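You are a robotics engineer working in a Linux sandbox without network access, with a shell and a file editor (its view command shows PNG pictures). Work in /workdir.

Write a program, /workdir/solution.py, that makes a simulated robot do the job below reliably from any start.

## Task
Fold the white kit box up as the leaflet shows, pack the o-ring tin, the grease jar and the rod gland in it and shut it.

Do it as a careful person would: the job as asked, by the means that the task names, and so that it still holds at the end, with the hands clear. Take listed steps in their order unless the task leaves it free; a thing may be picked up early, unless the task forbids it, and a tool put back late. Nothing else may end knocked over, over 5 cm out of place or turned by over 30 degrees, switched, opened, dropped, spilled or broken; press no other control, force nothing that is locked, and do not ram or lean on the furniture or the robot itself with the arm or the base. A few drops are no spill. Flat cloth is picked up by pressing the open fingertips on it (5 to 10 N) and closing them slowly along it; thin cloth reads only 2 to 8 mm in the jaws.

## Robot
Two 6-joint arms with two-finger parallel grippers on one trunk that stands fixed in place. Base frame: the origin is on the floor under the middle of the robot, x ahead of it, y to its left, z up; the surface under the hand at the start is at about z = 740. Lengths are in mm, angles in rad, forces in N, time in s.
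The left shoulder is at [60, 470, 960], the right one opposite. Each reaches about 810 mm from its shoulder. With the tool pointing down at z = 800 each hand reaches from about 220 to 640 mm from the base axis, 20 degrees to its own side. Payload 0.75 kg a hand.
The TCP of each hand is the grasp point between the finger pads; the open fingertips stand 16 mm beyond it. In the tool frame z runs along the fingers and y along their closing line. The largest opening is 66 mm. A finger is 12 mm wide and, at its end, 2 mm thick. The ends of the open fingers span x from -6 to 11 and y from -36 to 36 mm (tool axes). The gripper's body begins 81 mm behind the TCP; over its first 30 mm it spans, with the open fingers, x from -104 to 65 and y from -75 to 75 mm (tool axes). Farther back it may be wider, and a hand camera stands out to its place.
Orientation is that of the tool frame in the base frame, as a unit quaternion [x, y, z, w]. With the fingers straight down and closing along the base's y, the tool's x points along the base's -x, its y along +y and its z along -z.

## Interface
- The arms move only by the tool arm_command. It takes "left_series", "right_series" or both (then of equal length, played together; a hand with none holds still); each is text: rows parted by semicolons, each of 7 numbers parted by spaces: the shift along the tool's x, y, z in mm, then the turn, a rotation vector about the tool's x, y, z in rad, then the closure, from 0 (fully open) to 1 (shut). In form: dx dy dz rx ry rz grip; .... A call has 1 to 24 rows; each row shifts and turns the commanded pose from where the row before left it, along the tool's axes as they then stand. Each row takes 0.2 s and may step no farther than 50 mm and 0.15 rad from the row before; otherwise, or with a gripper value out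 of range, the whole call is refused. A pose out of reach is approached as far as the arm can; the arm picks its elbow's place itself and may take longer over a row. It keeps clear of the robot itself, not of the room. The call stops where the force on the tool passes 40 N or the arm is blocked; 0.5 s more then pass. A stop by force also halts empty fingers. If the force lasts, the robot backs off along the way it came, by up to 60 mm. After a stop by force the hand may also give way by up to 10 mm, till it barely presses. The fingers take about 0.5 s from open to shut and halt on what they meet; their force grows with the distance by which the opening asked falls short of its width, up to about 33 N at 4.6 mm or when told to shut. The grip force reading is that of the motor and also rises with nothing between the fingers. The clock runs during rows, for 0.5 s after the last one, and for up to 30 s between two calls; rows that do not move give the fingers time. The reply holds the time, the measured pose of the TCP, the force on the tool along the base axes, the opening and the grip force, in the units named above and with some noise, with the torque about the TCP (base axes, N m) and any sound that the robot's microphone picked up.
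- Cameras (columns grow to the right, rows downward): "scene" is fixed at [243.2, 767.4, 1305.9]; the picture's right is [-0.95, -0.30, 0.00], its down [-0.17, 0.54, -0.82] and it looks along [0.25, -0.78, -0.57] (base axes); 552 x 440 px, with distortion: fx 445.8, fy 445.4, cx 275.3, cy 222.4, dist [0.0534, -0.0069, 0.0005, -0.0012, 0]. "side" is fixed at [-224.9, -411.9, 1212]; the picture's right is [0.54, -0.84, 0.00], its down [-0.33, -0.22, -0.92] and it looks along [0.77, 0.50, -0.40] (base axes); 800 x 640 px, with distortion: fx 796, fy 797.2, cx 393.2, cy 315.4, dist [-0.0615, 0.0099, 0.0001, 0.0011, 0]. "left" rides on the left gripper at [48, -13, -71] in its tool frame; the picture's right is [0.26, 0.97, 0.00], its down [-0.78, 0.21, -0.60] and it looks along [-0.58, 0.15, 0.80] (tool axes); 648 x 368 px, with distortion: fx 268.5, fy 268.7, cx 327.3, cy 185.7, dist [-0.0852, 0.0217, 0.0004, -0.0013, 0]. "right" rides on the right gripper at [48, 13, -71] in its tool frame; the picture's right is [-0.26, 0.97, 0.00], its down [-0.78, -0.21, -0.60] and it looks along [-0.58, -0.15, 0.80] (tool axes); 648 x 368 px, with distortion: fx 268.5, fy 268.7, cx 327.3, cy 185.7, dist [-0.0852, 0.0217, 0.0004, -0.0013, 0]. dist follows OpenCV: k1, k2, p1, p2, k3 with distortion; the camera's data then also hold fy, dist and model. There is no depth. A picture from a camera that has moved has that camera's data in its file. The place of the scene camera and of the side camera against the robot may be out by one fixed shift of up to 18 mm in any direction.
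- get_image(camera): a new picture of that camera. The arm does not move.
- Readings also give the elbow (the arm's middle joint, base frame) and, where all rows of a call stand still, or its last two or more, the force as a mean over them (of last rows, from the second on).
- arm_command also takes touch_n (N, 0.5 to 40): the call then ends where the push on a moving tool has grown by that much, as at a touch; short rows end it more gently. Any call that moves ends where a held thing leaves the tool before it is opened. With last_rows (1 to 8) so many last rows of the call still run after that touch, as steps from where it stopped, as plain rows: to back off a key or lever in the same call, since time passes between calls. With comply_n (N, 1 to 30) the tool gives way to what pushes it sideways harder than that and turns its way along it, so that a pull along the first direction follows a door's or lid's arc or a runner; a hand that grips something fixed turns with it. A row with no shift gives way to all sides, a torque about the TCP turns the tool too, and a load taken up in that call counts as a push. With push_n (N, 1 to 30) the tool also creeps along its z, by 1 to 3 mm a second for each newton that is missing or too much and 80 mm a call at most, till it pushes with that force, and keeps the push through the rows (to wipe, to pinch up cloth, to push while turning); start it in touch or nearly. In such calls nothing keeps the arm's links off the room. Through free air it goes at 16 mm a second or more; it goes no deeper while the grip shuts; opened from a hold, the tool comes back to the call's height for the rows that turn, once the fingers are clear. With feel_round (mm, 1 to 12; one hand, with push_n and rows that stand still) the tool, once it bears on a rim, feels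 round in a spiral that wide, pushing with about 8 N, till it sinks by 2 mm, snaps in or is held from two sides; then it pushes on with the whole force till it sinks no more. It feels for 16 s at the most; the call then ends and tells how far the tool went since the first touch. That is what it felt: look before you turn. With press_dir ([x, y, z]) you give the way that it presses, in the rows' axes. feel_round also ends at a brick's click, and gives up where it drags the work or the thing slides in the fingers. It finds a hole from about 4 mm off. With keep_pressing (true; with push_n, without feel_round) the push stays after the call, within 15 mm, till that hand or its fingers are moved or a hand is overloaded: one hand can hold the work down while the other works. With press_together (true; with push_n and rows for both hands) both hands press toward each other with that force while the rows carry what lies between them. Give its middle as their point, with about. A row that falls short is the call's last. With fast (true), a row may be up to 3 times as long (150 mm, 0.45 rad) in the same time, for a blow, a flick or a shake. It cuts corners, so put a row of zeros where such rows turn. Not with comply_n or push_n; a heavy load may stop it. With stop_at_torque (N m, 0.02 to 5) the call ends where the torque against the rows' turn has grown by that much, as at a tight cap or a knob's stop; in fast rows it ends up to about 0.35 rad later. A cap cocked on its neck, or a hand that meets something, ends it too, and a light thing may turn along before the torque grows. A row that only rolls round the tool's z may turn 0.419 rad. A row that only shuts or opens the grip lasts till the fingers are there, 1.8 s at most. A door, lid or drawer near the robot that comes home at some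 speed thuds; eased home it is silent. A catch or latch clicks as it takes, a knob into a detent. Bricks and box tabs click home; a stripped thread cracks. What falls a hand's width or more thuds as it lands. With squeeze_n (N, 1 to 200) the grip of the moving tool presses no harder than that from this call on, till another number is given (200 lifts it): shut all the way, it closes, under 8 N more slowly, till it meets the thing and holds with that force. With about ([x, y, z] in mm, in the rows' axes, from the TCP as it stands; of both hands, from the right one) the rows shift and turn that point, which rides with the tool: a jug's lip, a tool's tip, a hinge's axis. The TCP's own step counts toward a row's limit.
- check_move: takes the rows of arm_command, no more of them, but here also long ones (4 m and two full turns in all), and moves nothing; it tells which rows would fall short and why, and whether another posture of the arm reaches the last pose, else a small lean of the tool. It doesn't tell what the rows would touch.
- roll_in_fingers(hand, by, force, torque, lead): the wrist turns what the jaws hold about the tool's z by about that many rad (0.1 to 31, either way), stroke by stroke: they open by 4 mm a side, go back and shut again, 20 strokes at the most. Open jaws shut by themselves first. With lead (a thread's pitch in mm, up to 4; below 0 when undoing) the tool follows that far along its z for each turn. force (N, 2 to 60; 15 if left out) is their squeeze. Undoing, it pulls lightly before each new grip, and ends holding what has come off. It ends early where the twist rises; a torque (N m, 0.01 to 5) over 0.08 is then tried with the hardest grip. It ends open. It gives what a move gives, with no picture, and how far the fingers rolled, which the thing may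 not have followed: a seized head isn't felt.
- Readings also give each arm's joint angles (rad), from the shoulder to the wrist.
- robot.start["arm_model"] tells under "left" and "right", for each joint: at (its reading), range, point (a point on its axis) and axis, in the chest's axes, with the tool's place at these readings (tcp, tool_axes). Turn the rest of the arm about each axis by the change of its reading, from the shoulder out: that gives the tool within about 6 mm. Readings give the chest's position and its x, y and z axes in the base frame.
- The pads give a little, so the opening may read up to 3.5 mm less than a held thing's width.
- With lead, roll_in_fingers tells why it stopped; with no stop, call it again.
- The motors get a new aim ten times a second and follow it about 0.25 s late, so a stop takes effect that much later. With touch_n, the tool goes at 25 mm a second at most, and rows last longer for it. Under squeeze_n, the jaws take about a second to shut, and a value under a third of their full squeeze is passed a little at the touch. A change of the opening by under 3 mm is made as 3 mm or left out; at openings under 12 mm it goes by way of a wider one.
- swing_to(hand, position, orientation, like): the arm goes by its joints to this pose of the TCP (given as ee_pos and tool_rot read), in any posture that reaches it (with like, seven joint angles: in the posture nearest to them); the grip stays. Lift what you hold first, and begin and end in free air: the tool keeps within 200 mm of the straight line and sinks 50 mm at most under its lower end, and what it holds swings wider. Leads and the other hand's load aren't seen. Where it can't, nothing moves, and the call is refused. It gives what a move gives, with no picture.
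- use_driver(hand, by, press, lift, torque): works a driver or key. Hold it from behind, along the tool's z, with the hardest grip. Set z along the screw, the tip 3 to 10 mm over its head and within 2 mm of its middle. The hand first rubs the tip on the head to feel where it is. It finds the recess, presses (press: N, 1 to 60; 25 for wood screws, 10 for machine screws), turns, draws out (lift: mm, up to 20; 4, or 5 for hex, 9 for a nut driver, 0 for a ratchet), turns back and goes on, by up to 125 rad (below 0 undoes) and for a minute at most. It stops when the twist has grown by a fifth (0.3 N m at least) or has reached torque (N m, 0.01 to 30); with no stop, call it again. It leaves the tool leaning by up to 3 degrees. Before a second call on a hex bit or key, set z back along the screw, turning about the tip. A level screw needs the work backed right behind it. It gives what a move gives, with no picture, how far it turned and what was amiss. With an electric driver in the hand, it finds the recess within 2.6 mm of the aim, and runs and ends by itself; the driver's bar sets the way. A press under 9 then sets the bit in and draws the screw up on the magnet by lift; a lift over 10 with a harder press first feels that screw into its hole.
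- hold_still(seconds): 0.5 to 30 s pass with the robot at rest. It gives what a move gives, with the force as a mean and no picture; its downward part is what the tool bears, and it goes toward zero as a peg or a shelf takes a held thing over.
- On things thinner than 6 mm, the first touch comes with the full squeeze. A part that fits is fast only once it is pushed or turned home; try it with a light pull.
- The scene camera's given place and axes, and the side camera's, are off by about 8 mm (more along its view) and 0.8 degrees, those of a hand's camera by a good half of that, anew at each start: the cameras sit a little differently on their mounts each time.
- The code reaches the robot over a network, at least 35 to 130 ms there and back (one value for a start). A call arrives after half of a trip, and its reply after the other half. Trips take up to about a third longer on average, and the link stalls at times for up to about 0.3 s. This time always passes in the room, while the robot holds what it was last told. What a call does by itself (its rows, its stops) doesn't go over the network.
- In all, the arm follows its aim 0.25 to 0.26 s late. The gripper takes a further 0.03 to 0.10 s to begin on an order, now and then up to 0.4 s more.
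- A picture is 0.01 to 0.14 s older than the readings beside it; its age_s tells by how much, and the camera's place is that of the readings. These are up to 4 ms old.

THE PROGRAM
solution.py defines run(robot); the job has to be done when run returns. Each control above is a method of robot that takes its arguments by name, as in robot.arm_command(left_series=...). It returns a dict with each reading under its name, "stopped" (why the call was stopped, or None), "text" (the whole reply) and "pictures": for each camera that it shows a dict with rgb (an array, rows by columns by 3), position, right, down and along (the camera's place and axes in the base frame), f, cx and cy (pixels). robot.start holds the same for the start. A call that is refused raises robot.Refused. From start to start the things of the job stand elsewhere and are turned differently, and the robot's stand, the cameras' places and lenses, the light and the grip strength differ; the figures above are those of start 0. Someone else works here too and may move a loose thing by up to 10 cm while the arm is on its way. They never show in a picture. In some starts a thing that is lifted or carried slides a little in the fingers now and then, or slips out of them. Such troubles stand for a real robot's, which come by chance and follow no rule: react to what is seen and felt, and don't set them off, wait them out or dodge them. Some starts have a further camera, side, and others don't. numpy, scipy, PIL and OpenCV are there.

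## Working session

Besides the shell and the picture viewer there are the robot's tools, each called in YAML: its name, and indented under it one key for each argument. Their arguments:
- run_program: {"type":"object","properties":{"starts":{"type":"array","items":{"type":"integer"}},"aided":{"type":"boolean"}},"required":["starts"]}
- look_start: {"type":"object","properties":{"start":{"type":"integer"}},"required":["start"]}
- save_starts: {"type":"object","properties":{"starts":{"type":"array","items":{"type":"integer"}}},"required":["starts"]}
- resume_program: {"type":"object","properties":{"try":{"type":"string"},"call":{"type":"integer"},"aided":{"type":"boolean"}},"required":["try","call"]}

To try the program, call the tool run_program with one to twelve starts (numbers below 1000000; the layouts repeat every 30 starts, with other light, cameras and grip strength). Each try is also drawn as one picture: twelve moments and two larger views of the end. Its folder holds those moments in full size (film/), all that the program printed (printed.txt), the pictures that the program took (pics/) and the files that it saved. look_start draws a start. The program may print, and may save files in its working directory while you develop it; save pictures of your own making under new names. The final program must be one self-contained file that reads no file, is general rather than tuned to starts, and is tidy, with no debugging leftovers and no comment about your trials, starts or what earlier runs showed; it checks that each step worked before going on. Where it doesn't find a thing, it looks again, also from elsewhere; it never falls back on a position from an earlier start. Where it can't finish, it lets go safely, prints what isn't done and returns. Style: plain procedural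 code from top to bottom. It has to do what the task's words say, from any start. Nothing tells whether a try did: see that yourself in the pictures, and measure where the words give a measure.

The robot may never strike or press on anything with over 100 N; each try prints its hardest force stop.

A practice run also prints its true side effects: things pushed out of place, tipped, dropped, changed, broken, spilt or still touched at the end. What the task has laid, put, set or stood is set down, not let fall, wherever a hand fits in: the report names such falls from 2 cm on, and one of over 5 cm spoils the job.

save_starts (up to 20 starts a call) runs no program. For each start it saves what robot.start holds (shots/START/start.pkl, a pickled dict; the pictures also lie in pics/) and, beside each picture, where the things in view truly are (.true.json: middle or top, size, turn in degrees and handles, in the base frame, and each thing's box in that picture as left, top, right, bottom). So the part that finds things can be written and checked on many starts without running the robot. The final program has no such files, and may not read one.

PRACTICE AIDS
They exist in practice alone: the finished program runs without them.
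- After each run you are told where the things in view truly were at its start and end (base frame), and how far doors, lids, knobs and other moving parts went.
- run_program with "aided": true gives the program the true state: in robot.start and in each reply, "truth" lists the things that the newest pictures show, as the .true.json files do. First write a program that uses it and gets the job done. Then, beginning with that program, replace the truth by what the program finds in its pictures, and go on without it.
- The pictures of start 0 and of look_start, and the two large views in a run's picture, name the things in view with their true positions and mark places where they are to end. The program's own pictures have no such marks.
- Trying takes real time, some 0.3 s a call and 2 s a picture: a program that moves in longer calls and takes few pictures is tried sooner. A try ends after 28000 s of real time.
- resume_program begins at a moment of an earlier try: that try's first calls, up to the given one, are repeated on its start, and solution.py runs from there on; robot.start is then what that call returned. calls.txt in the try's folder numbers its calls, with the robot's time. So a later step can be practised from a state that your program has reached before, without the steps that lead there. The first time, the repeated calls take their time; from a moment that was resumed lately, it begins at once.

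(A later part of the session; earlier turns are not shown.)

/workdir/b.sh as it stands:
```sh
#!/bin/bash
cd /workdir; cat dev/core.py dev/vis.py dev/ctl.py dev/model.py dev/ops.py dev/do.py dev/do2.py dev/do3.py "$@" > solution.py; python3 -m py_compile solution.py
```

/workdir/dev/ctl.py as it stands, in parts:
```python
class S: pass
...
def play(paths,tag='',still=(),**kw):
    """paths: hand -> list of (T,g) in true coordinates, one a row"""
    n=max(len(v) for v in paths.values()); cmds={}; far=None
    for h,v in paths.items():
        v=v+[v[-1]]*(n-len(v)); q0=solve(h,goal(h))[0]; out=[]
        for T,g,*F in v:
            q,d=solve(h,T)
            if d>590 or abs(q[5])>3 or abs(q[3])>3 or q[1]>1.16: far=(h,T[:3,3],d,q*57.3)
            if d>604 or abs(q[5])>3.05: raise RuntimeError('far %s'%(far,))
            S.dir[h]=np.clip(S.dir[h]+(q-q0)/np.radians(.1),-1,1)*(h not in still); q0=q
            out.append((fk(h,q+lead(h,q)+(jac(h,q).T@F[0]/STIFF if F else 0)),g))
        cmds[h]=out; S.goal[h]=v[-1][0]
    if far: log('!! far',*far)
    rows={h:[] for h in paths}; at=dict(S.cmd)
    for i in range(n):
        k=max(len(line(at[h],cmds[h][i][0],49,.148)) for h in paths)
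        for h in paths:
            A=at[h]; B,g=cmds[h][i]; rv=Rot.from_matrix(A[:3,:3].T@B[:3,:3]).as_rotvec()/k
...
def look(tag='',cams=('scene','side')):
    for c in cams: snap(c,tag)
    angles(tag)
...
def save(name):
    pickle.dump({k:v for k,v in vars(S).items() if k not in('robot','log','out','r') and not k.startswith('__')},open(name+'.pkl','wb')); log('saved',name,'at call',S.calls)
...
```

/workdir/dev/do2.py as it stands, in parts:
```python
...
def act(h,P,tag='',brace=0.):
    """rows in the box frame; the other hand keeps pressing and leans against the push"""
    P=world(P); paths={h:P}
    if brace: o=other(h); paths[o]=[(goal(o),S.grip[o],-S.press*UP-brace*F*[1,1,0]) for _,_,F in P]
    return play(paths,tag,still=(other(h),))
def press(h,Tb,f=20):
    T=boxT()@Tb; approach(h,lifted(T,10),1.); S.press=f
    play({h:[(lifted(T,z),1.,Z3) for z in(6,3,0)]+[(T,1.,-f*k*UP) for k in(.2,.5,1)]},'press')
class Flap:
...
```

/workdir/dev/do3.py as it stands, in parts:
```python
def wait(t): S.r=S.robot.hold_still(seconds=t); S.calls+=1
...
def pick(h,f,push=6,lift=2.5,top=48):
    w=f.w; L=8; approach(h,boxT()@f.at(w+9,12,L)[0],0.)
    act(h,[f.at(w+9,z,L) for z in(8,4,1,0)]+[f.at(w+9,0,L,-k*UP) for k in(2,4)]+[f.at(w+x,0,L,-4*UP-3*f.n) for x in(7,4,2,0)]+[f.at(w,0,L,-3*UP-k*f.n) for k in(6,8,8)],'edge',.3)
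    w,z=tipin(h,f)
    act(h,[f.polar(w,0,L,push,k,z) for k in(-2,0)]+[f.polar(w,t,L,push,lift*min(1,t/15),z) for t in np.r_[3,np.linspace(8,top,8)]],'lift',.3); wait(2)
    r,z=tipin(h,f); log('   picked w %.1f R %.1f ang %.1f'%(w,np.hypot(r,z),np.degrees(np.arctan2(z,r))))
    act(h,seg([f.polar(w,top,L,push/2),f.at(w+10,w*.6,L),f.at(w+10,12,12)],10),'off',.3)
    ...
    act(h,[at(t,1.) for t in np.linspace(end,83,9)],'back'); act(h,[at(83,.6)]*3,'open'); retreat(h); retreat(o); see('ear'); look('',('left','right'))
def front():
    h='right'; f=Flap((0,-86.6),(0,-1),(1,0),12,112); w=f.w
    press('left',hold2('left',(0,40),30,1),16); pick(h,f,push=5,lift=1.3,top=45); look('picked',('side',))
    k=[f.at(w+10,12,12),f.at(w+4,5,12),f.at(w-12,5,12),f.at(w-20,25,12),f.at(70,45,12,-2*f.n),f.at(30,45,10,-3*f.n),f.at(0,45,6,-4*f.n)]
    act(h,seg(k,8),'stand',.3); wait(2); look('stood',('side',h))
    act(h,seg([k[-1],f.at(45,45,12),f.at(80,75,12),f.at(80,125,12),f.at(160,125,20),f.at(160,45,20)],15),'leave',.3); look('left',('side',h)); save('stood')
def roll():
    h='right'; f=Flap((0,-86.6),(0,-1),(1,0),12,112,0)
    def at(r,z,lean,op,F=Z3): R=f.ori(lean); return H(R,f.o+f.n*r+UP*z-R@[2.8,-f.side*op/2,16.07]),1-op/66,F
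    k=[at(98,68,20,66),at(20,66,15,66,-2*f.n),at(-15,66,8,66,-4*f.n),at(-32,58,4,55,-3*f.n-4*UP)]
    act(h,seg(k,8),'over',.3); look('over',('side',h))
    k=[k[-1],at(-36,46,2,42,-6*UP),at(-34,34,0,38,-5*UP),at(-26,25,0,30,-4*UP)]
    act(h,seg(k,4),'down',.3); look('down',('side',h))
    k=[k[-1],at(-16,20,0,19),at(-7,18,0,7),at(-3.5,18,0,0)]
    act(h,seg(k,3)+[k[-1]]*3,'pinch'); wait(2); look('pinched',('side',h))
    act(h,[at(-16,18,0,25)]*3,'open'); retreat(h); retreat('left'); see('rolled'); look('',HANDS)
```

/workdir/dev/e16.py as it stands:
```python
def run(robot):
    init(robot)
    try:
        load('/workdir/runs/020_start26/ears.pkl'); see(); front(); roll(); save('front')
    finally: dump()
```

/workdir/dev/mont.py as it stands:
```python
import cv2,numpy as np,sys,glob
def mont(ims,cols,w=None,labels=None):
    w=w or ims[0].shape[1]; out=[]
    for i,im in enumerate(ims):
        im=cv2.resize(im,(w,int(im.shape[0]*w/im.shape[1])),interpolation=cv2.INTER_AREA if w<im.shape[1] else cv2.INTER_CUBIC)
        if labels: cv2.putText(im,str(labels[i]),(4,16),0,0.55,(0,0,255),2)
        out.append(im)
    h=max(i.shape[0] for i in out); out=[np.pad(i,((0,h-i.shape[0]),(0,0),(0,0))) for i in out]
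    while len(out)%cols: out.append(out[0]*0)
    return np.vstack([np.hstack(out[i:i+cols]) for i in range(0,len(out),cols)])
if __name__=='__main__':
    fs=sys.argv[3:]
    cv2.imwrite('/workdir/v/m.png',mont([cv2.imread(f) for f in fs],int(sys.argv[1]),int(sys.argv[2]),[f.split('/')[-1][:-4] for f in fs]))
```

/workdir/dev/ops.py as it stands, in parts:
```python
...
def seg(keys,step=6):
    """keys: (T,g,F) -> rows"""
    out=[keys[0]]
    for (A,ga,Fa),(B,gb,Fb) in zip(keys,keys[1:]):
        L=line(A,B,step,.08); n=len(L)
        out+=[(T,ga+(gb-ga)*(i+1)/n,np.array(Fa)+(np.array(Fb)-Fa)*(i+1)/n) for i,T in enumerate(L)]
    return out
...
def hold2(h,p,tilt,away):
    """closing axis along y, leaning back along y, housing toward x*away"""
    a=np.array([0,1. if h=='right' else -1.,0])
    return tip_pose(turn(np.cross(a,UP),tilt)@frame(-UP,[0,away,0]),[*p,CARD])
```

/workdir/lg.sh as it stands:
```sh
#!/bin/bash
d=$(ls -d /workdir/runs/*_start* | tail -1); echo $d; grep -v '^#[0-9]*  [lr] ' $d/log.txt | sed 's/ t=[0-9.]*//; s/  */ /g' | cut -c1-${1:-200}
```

```bash
cd /workdir; ./lg.sh 260 | grep -vE '^#[0-9]+ [a-z]+ l '; python3 dev/mont.py 4 440 $(ls runs/021_start26/pics/*.png | tail -17 | head -16)
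```

```text
/workdir/runs/021_start26
 [] #250 [351.0, 30.0, 742.0] 0.0 0 rfe=82 lfe=82 lbe=82
#256 edge r box [ 5.9 -166.2 22.3] err [-0.4 2.5 0.6] F [-7.9, -16.5, 8.3] op 66.0 d 398
#257 lift r box [ 3.9 -128.6 99.4] err [-2.4 5.6 -0.6] F [-1.6, -3.4, -8.4] op 66.0 d 431
 picked w 109.6 R 105.9 ang 48.1
#259 off r box [ 6.9 -178. 36.3] err [ 0.8 -0.1 0.5] F [2.4, 4.7, 5.9] op 66.0 d 380
 [picked] #260 [352.0, 31.0, 741.0] 0.0 0 rs=81 rfe=82 rbe=83 ls=80 lfe=82 lbe=82
#261 stand r box [ 6.6 -50. 68. ] err [0.3 5.9 2.4] F [-8.9, -17.2, 1.5] op 66.0 d 497
 [stood] #264 [352.0, 31.0, 741.0] 0.0 0 rs=81 rfe=82 rbe=83 ls=80 lfe=82 lbe=82
#266 leave r box [ 8.1 -222.2 72.8] err [ 2.2 -0.3 0.2] F [2.8, 2.6, 6.4] op 66.0 d 332
 [left] #268 [352.0, 31.0, 741.0] 0.0 0 rs=81 rfe=82 rbe=82 ls=80 lfe=82 lbe=82
saved stood at call 268
#269 over r box [ -3.1 -83.3 67.1] err [-2.5 -0.2 -5.3] F [-8.2, -15.3, 1.0] op 54.6 d 475
 [over] #271 [352.0, 31.0, 741.0] 0.0 0 rs=81 rfe=82 rbe=82 ls=80 lfe=82 lbe=82
#272 down r box [ -2.2 -81. 32.2] err [-1.6 -5.4 -9.1] F [0.7, 3.3, 5.0] op 29.4 d 491
 [down] #274 [352.0, 31.0, 741.0] 0.0 0 rs=81 rfe=82 rbe=82 ls=80 lfe=82 lbe=82
#275 pinch r box [ 1. -84. 32.1] err [ 1.6 -0.9 -2.2] F [7.6, 13.1, -6.5] op 0.0 d 485
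 [pinched] #278 [352.0, 32.0, 741.0] 0.0 0 rs=81 rfe=82 rbe=82 ls=80 lfe=82 lbe=82
#279 open r box [ 1. -84.4 32.9] err [ 1.6 -1.3 -1.4] F [7.3, 14.0, -7.1] op 25.0 d 485
 [rolled] #285 [350.0, 34.0, 742.0] 0.0 0 rfe=82 lfe=82 lbe=82
 [] #287 [350.0, 34.0, 742.0] 0.0 0 rfe=82 lfe=82 lbe=82
saved front at call 287
```

View /workdir/v/m.png

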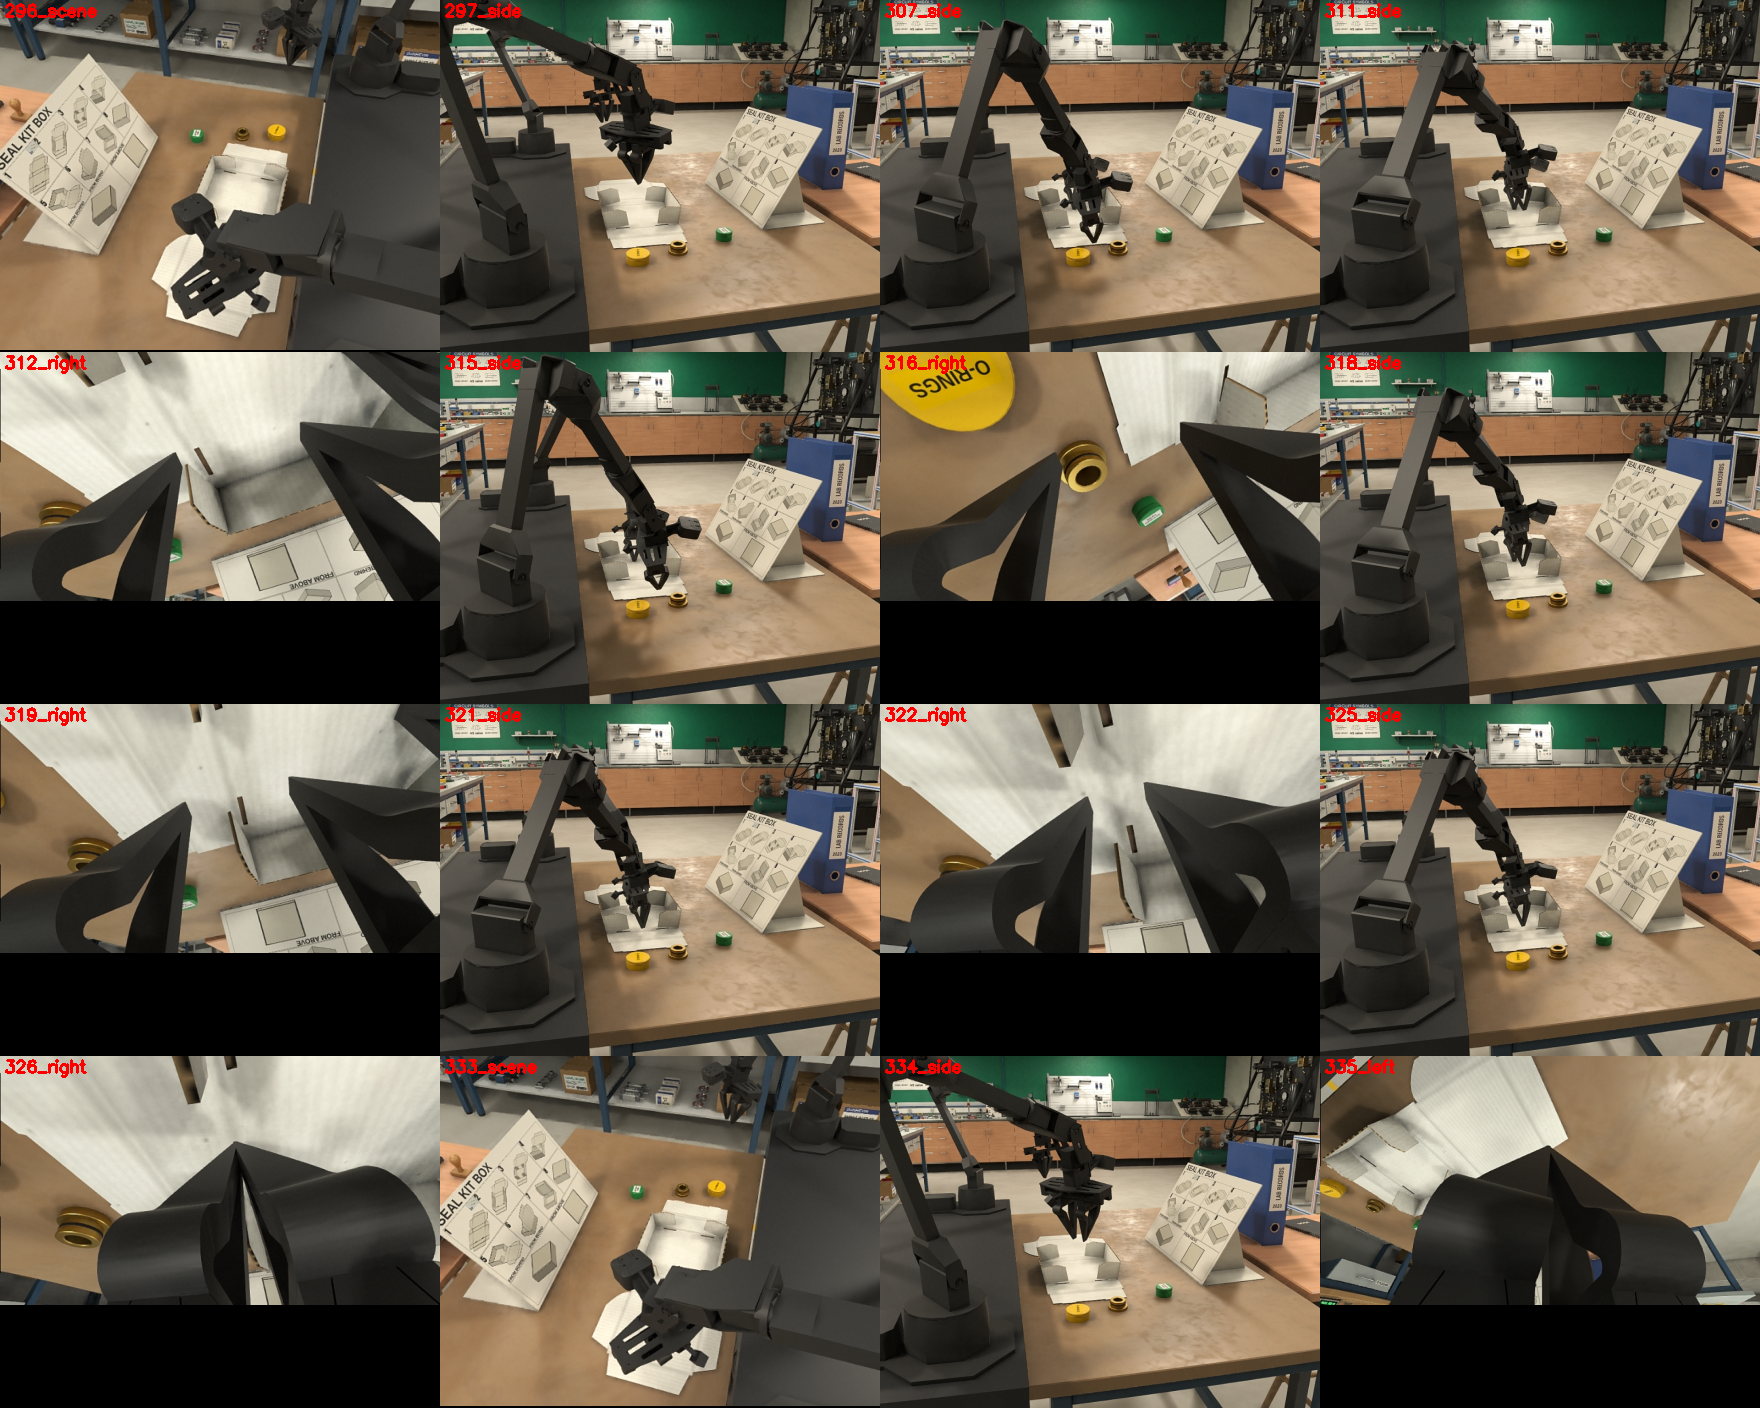

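```bash
cd /workdir; python3 - <<'E'
s=open('/workdir/dev/do3.py').read()
s=s.replace("""pick(h,f,push=5,lift=1.3,top=45); look('picked',('side',))
    k=[f.at(w+10,12,12),f.at(w+4,5,12),f.at(w-12,5,12),f.at(w-20,25,12),""","""pick(h,Flap((0,-143),(0,-1),(1,0),12,55.4),push=7,top=55); look('picked',('side',))
    if S.truth['inner wall']['now']<3: raise SystemExit
    k=[f.at(w+10,12,12),f.at(w+4,3,12),f.at(w-9,3,12),f.at(w-18,25,12),""")
s=s.replace("""for t in np.r_[3,np.linspace(8,top,8)]],'lift',.3); wait(2)""","""for t in np.r_[.3,1,2.5,5,np.linspace(9,top,8)]],'lift',.3); wait(2); look('lifted',('side',))""")
open('/workdir/dev/do3.py','w').write(s)
s=open('/workdir/dev/ctl.py').read()
s=s.replace("S.dir[h]=np.clip(S.dir[h]+(q-q0)/np.radians(.1),-1,1)*(h not in still)","S.dir[h]=np.clip(S.dir[h]+np.clip((q-q0)/np.radians(.1),-1,1),-1,1)*(h not in still)")
open('/workdir/dev/ctl.py','w').write(s)
E
./b.sh dev/e16.py
```

```text
(no output)
```

resume_program:
  try: "020_start26"
  call: 248
  aided: true

```text
start 26: the program ran to its end; ended at 548 s after 40 calls; force stops 0; side effects: none; picture: runs/022_start26/film.png
truly, at the start (base frame, mm): white kit box middle [388.0, 42.0, 741.0], turned -6.0 degrees; o-ring tin middle [306.0, -241.0, 751.0], turned -98.0 degrees; white kit box inside top [388.0, 44.0, 743.0], turned -6.0 degrees; grease jar middle [536.0, -163.0, 752.0], turned 99.0 degrees; rod gland middle [406.0, -210.0, 751.0], turned -26.0 degrees; white kit box left side middle [265.0, 54.0, 741.0], turned to 0.0 degrees (shut 90.0, open 0.0); white kit box back wall middle [399.0, 155.0, 741.0], turned to -0.0 degrees (shut 90.0, open 0.0); white kit box front wall middle [377.0, -70.0, 741.0], turned to -0.0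 degrees (shut 90.0, open 0.0); white kit box left back ear middle [276.0, 166.0, 741.0], turned to 0.0 degrees (shut 90.0, open 0.0); white kit box left front ear middle [255.0, -58.0, 741.0], turned to -0.0 degrees (shut 90.0, open 0.0); white kit box wall top middle [374.0, -100.0, 741.0], turned to -0.0 degrees (shut 90.0, open 0.0); white kit box right side middle [511.0, 30.0, 741.0], turned to 0.0 degrees (shut 90.0, open 0.0); white kit box inner wall middle [371.0, -129.0, 741.0], turned to -0.0 degrees (shut 90.0, open 0.0); white kit box right back ear middle [521.0, 142.0, 741.0], turned to 0.0 degrees (shut 90.0, open 0.0); white kit box right front ear middle [499.0, -82.0, 741.0], turned to -0.0 degrees (shut 90.0, open 0.0); white kit box lid middle [410.0, 263.0, 741.0], turned to 0.0 degrees (shut 90.0, open 0.0)
truly, at the end (base frame, mm): white kit box middle [351.0, 33.0, 741.0], turned 0.0 degrees; o-ring tin middle [306.0, -241.0, 751.0], turned -98.0 degrees; white kit box inside top [350.0, 35.0, 743.0], turned 0.0 degrees; grease jar middle [537.0, -163.0, 752.0], turned 98.0 degrees; rod gland middle [406.0, -210.0, 751.0], turned -26.0 degrees; white kit box lid flap middle [348.0, 358.0, 742.0], turned to 0.1 degrees (shut 90.0, open 0.0); white kit box lid middle [349.0, 255.0, 742.0], turned to -0.0 degrees (shut 90.0, open 0.0); white kit box left lid wing middle [236.0, 257.0, 742.0], turned to 0.3 degrees (shut 90.0, open 0.0); white kit box inner wall middle [352.0, -103.0, 775.0], turned to 10.1 degrees (shut 90.0, open 0.0); white kit box wall top middle [352.0, -106.0, 746.0], turned to 86.4 degrees (shut 90.0, open 0.0); white kit box right lid wing middle [461.0, 259.0, 742.0], turned to 0.4 degrees (shut 90.0, open 0.0); white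 kit box left front ear middle [278.0, -54.0, 773.0], turned to 82.1 degrees (shut 90.0, open 0.0); white kit box front wall middle [351.0, -80.0, 742.0], turned to 0.9 degrees (shut 90.0, open 0.0); white kit box right front ear middle [424.0, -54.0, 773.0], turned to 81.8 degrees (shut 90.0, open 0.0); white kit box left back ear middle [276.0, 120.0, 773.0], turned to 81.5 degrees (shut 90.0, open 0.0); white kit box back wall middle [350.0, 147.0, 742.0], turned to 0.0 degrees (shut 90.0, open 0.0)
truly, parts that move: white kit box left side turns from 90 (shut) to 0 (open) degrees: 0 at the start, 0 to 80.1 on the way, 78 at the end; white kit box back wall turns from 90 (shut) to 0 (open) degrees: -0 at the start, -0 to 0.1 on the way, 0 at the end; white kit box front wall turns from 90 (shut) to 0 (open) degrees: -0 at the start, -0.1 to 2.9 on the way, 0.9 at the end; white kit box left back ear turns from 90 (shut) to 0 (open) degrees: 0 at the start, 0 to 81.6 on the way, 81.5 at the end; white kit box left front ear turns from 90 (shut) to 0 (open) degrees: -0 at the start, -0 to 97.2 on the way, 82.1 at the end; white kit box wall top turns from 90 (shut) to 0 (open) degrees: -0 at the start, -0.1 to 149.1 on the way, 86.4 at the end; white kit box right side turns from 90 (shut) to 0 (open) degrees: 0 at the start, 0 to 81.4 on the way, 79.6 at the end; white kit box inner wall turns from 90 (shut) to 0 (open) degrees: -0 at the start, -0 to 24.3 on the way, 10.1 at the end
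```

```bash
cd /workdir; ./lg.sh 260 | grep -vE '^#[0-9]+ [a-z]+ l '
```

```text
/workdir/runs/022_start26
 [] #250 [351.0, 30.0, 742.0] 0.0 0 rfe=82 lfe=82 lbe=82
#256 edge r box [ 6.2 -166.6 22.5] err [-0.1 1.9 0.8] F [-7.9, -17.1, 9.3] op 66.0 d 398
#257 lift r box [ 9.1 -147.9 63.2] err [ 2.8 -4.1 -3.2] F [-3.0, -14.7, -3.1] op 66.0 d 419
 [lifted] #259 [352.0, 32.0, 741.0] 0.0 0 rs=81 rfe=82 rbe=83 ls=80 lfe=82 lbe=82 wt=26 iw=24
 picked w 53.5 R 54.4 ang 52.5
#260 off r box [ 7.8 -178.5 36.5] err [ 1.7 -0.4 0.7] F [2.4, 3.8, 5.1] op 66.0 d 380
 [picked] #261 [352.0, 32.0, 741.0] 0.0 0 rs=81 rfe=82 rbe=83 ls=80 lfe=82 lbe=82 wt=10 iw=9
#262 stand r box [ 6.5 -50.2 68.8] err [0.1 5.7 3.2] F [-9.3, -17.0, 1.7] op 66.0 d 497
 [stood] #265 [352.0, 32.0, 741.0] 0.0 0 rs=81 rfe=82 rbe=83 ls=80 lfe=82 lbe=82 wt=54 iw=9
#267 leave r box [ 8.3 -222.4 73.1] err [ 2.4 -0.5 0.5] F [2.9, 3.7, 5.9] op 66.0 d 332
 [left] #269 [352.0, 32.0, 741.0] 0.0 0 rs=81 rfe=82 rbe=82 ls=80 lfe=82 lbe=82 wt=54 iw=9
saved stood at call 269
#270 over r box [ -0.2 -84.8 69.3] err [ 0.4 -1.7 -3.1] F [-7.8, -17.1, 2.7] op 55.1 d 475
 [over] #272 [352.0, 32.0, 741.0] 0.0 0 rs=81 rfe=82 rbe=82 ls=80 lfe=82 lbe=82 fw=3 wt=104 iw=17
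#273 down r box [ -1.4 -78.3 35.5] err [-0.8 -2.7 -5.8] F [2.6, 8.3, 7.0] op 29.1 d 491
 [down] #275 [352.0, 32.0, 741.0] 0.0 0 rs=81 rfe=95 rbe=82 ls=80 lfe=95 lbe=82 wt=145 iw=19
#276 pinch r box [ 0.9 -83. 35.4] err [1.5 0.1 1.1] F [9.2, 16.1, -4.6] op 0.0 d 485
 [pinched] #279 [352.0, 32.0, 741.0] 0.0 0 rs=80 rfe=97 rbe=82 ls=78 lfe=97 lbe=82 wt=149 iw=18
#280 open r box [ 1.4 -81.9 36.9] err [2. 1.2 2.6] F [8.7, 16.1, -3.9] op 25.0 d 485
 [rolled] #286 [351.0, 33.0, 741.0] 0.0 0 rfe=82 lfe=82 lbe=82 wt=86 iw=10
 [] #288 [351.0, 33.0, 741.0] 0.0 0 rfe=82 lfe=82 lbe=82 wt=86 iw=10
saved front at call 288
```

```bash
cd /workdir; python3 - <<'E'
s=open('/workdir/dev/do3.py').read()
a=s.index("def front():"); b=s.index("def roll():")
s=s[:a]+'''def front():
    h='right'; f=Flap((0,-86.6),(0,-1),(1,0),12,112); w=f.w
    press('left',hold2('left',(0,40),30,1),16); pick(h,f,push=7,lift=1.6,top=50); look('picked',('side',))
    if S.truth['front wall']['now']<3: raise SystemExit
    k=[f.at(w+10,12,12),f.at(w+4,5,15),f.at(w-14,5,20),f.at(w-22,28,20),f.at(68,45,20,-1*f.n),f.at(30,45,12,-2*f.n),f.at(0,45,6,-3*f.n)]
    act(h,seg(k,8),'stand',.3); wait(2); look('stood',('side',h))
    act(h,seg([k[-1],f.at(45,45,12),f.at(80,75,12),f.at(80,125,12),f.at(160,125,20),f.at(160,45,20)],15),'leave',.3); look('left',('side',h)); save('stood')
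'''+s[b:]
s=s.replace("np.r_[.3,1,2.5,5,np.linspace(9,top,8)]","np.r_[np.array([.3,1,2.5,5])*53/w,np.linspace(9*53/w,top,int(w/6.5))]")
open('/workdir/dev/do3.py','w').write(s)
E
./b.sh dev/e16.py
```

```text
(no output)
```

resume_program:
  try: "020_start26"
  call: 248
  aided: true

```text
start 26: the program ran to its end; ended at 552 s after 40 calls; force stops 0; side effects: none; picture: runs/023_start26/film.png
truly, at the start (base frame, mm): white kit box middle [388.0, 42.0, 741.0], turned -6.0 degrees; o-ring tin middle [306.0, -241.0, 751.0], turned -98.0 degrees; white kit box inside top [388.0, 44.0, 743.0], turned -6.0 degrees; grease jar middle [536.0, -163.0, 752.0], turned 99.0 degrees; rod gland middle [406.0, -210.0, 751.0], turned -26.0 degrees; white kit box left side middle [265.0, 54.0, 741.0], turned to 0.0 degrees (shut 90.0, open 0.0); white kit box back wall middle [399.0, 155.0, 741.0], turned to -0.0 degrees (shut 90.0, open 0.0); white kit box front wall middle [377.0, -70.0, 741.0], turned to -0.0 degrees (shut 90.0, open 0.0); white kit box left back ear middle [276.0, 166.0, 741.0], turned to 0.0 degrees (shut 90.0, open 0.0); white kit box left front ear middle [255.0, -58.0, 741.0], turned to -0.0 degrees (shut 90.0, open 0.0); white kit box wall top middle [374.0, -100.0, 741.0], turned to -0.0 degrees (shut 90.0, open 0.0); white kit box right side middle [511.0, 30.0, 741.0], turned to 0.0 degrees (shut 90.0, open 0.0); white kit box inner wall middle [371.0, -129.0, 741.0], turned to -0.0 degrees (shut 90.0, open 0.0); white kit box right back ear middle [521.0, 142.0, 741.0], turned to 0.0 degrees (shut 90.0, open 0.0); white kit box right front ear middle [499.0, -82.0, 741.0], turned to -0.0 degrees (shut 90.0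, open 0.0); white kit box lid middle [410.0, 263.0, 741.0], turned to 0.0 degrees (shut 90.0, open 0.0)
truly, at the end (base frame, mm): white kit box middle [353.0, 36.0, 741.0], turned 1.0 degrees; o-ring tin middle [306.0, -241.0, 751.0], turned -98.0 degrees; white kit box inside top [353.0, 37.0, 743.0], turned 1.0 degrees; grease jar middle [537.0, -163.0, 752.0], turned 98.0 degrees; rod gland middle [406.0, -210.0, 751.0], turned -26.0 degrees; white kit box lid flap middle [346.0, 360.0, 742.0], turned to 0.1 degrees (shut 90.0, open 0.0); white kit box lid middle [348.0, 257.0, 741.0], turned to 0.0 degrees (shut 90.0, open 0.0); white kit box left lid wing middle [235.0, 258.0, 742.0], turned to 0.3 degrees (shut 90.0, open 0.0); white kit box wall top middle [355.0, -71.0, 791.0], turned to 80.5 degrees (shut 90.0, open 0.0); white kit box inner wall middle [354.0, -47.0, 808.0], turned to 1.6 degrees (shut 90.0, open 0.0); white kit box right lid wing middle [461.0, 263.0, 742.0], turned to 0.4 degrees (shut 90.0, open 0.0); white kit box front wall middle [355.0, -63.0, 765.0], turned to 63.8 degrees (shut 90.0, open 0.0); white kit box left front ear middle [272.0, -44.0, 778.0], turned to 100.9 degrees (shut 90.0, open 0.0); white kit box left back ear middle [269.0, 121.0, 778.0], turned to 81.5 degrees (shut 90.0, open 0.0); white kit box back wall middle [350.0, 149.0, 741.0], turned to -0.0 degrees (shut 90.0, open 0.0); white kit box right front ear middle [436.0, -40.0, 778.0], turned to 101.1 degrees (shut 90.0, open 0.0)
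truly, parts that move: white kit box left side turns from 90 (shut) to 0 (open) degrees: 0 at the start, 0 to 80.1 on the way, 64 at the end; white kit box back wall turns from 90 (shut) to 0 (open) degrees: -0 at the start, -0 to 0.2 on the way, -0 at the end; white kit box front wall turns from 90 (shut) to 0 (open) degrees: -0 at the start, -0 to 115.2 on the way, 63.8 at the end; white kit box left back ear turns from 90 (shut) to 0 (open) degrees: 0 at the start, 0 to 81.6 on the way, 81.5 at the end; white kit box left front ear turns from 90 (shut) to 0 (open) degrees: -0 at the start, -0 to 172 on the way, 100.9 at the end; white kit box wall top turns from 90 (shut) to 0 (open) degrees: -0 at the start, -1.4 to 138.4 on the way, 80.5 at the end; white kit box right side turns from 90 (shut) to 0 (open) degrees: 0 at the start, 0 to 81.4 on the way, 65.2 at the end; white kit box inner wall turns from 90 (shut) to 0 (open) degrees: -0 at the start, -3.8 to 7.3 on the way, 1.6 at the end
```

```bash
cd /workdir; ./lg.sh 260 | grep -vE '^#[0-9]+ [a-z]+ l '
```

```text
/workdir/runs/023_start26
 [] #250 [351.0, 30.0, 742.0] 0.0 0 rfe=82 lfe=82 lbe=82
#256 edge r box [ 6.5 -166.4 22.6] err [0.2 2.3 0.9] F [-5.0, -12.3, 8.5] op 66.0 d 398
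#257 lift r box [ 3.3 -121.1 106.6] err [-3. 6.1 0.1] F [-9.3, -13.8, 0.4] op 66.0 d 438
 [lifted] #259 [352.0, 31.0, 741.0] 0.0 0 rs=81 rfe=82 rbe=83 ls=80 lfe=82 lbe=82 fw=6
 picked w 109.6 R 105.9 ang 53.2
#260 off r box [ 7.1 -178.6 36.2] err [ 0.9 -0.6 0.4] F [2.5, 4.1, 5.4] op 66.0 d 380
 [picked] #261 [352.0, 32.0, 741.0] 0.0 0 rs=81 rfe=82 rbe=83 ls=80 lfe=82 lbe=82 fw=6
#262 stand r box [ 9.8 -54.7 68.1] err [3.5 1.2 2.5] F [-10.4, -20.4, 2.9] op 66.0 d 497
 [stood] #265 [354.0, 35.0, 741.0] 1.0 0 rs=80 rfe=89 rbe=82 ls=78 lfe=89 lbe=82 fw=88
#267 leave r box [ 8.6 -222. 73.3] err [ 2.7 -0.1 0.7] F [3.3, 2.7, 7.1] op 66.0 d 332
 [left] #269 [354.0, 35.0, 741.0] 1.0 0 rs=80 rfe=82 rbe=82 ls=78 lfe=82 lbe=82 fw=47
saved stood at call 269
#270 over r box [ 0.2 -83.4 74. ] err [ 0.8 -0.2 1.6] F [-6.7, -15.7, 9.9] op 54.6 d 475
 [over] #272 [354.0, 35.0, 741.0] 1.0 0 rs=65 rfe=151 rbe=82 ls=64 lfe=151 lbe=82 fw=108 wt=43 iw=7
#273 down r box [ 0.4 -63.7 56.9] err [ 1. 11.9 15.6] F [4.1, 16.1, 20.4] op 31.5 d 491
 [down] #275 [354.0, 35.0, 741.0] 1.0 0 rs=56 rfe=172 rbe=82 ls=56 lfe=172 lbe=82 fw=115 wt=105 iw=3
#276 pinch r box [ 0.6 -69.9 58.6] err [ 1.2 13.2 24.3] F [3.0, 14.0, 11.1] op 11.7 d 485
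 [pinched] #279 [354.0, 35.0, 741.0] 1.0 0 rs=62 rfe=170 rbe=82 ls=61 lfe=170 lbe=82 fw=100 wt=138 iw=-4
#280 open r box [ 0.7 -70.4 58.9] err [ 1.3 12.7 24.6] F [-1.3, -3.7, -0.4] op 25.0 d 485
 [rolled] #286 [353.0, 36.0, 741.0] 1.0 0 rfe=101 lfe=101 lbe=82 fw=64 wt=80 iw=2
 [] #288 [353.0, 36.0, 741.0] 1.0 0 rfe=101 lfe=101 lbe=82 fw=64 wt=80 iw=2
saved front at call 288
```

```bash
cd /workdir; ls; ls dev; ls runs | tail -8; wc -l dev/*.py; cat b.sh lg.sh
```

```text
__pycache__
b.sh
dev
geo.py
lg.sh
lib0.py
pics
rect.py
runs
shots
solution.py
start0
tab.py
v
aud.py
aud2.py
core.py
ctl.py
do.py
do2.py
do3.py
e1.py
e10.py
e11.py
e12.py
e13.py
e14.py
e15.py
e16.py
e2.py
e3.py
e4.py
e5.py
e6.py
e7.py
e8.py
e9.py
fing.py
fing2.py
fit0.py
fr.py
fr2.py
fr3.py
fr4.py
hull.py
kin.py
kin2.py
lay.py
lib.py
model.py
mont.py
ops.py
opt.py
stiff.py
stiff2.py
t2.py
t3.py
t4.py
vis.py
016_start3
017_start26
018_start26
019_start26
020_start26
021_start26
022_start26
023_start26
   16 dev/aud.py
   11 dev/aud2.py
   23 dev/core.py
  161 dev/ctl.py
   33 dev/do.py
   37 dev/do2.py
   66 dev/do3.py
   17 dev/e1.py
    7 dev/e10.py
   20 dev/e11.py
   13 dev/e12.py
    7 dev/e13.py
    7 dev/e14.py
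    8 dev/e15.py
    5 dev/e16.py
   17 dev/e2.py
   20 dev/e3.py
   25 dev/e4.py
   14 dev/e5.py
   29 dev/e6.py
   24 dev/e7.py
   22 dev/e8.py
   10 dev/e9.py
   61 dev/fing.py
   65 dev/fing2.py
   75 dev/fit0.py
   19 dev/fr.py
   18 dev/fr2.py
    9 dev/fr3.py
   17 dev/fr4.py
   32 dev/hull.py
   44 dev/kin.py
   29 dev/kin2.py
   22 dev/lay.py
   90 dev/lib.py
   22 dev/model.py
   13 dev/mont.py
   46 dev/ops.py
   24 dev/opt.py
   16 dev/stiff.py
   14 dev/stiff2.py
   16 dev/t2.py
   13 dev/t3.py
   14 dev/t4.py
   97 dev/vis.py
 1348 total
#!/bin/bash
cd /workdir; cat dev/core.py dev/vis.py dev/ctl.py dev/model.py dev/ops.py dev/do.py dev/do2.py dev/do3.py "$@" > solution.py; python3 -m py_compile solution.py
#!/bin/bash
d=$(ls -d /workdir/runs/*_start* | tail -1); echo $d; grep -v '^#[0-9]*  [lr] ' $d/log.txt | sed 's/ t=[0-9.]*//; s/  */ /g' | cut -c1-${1:-200}
```

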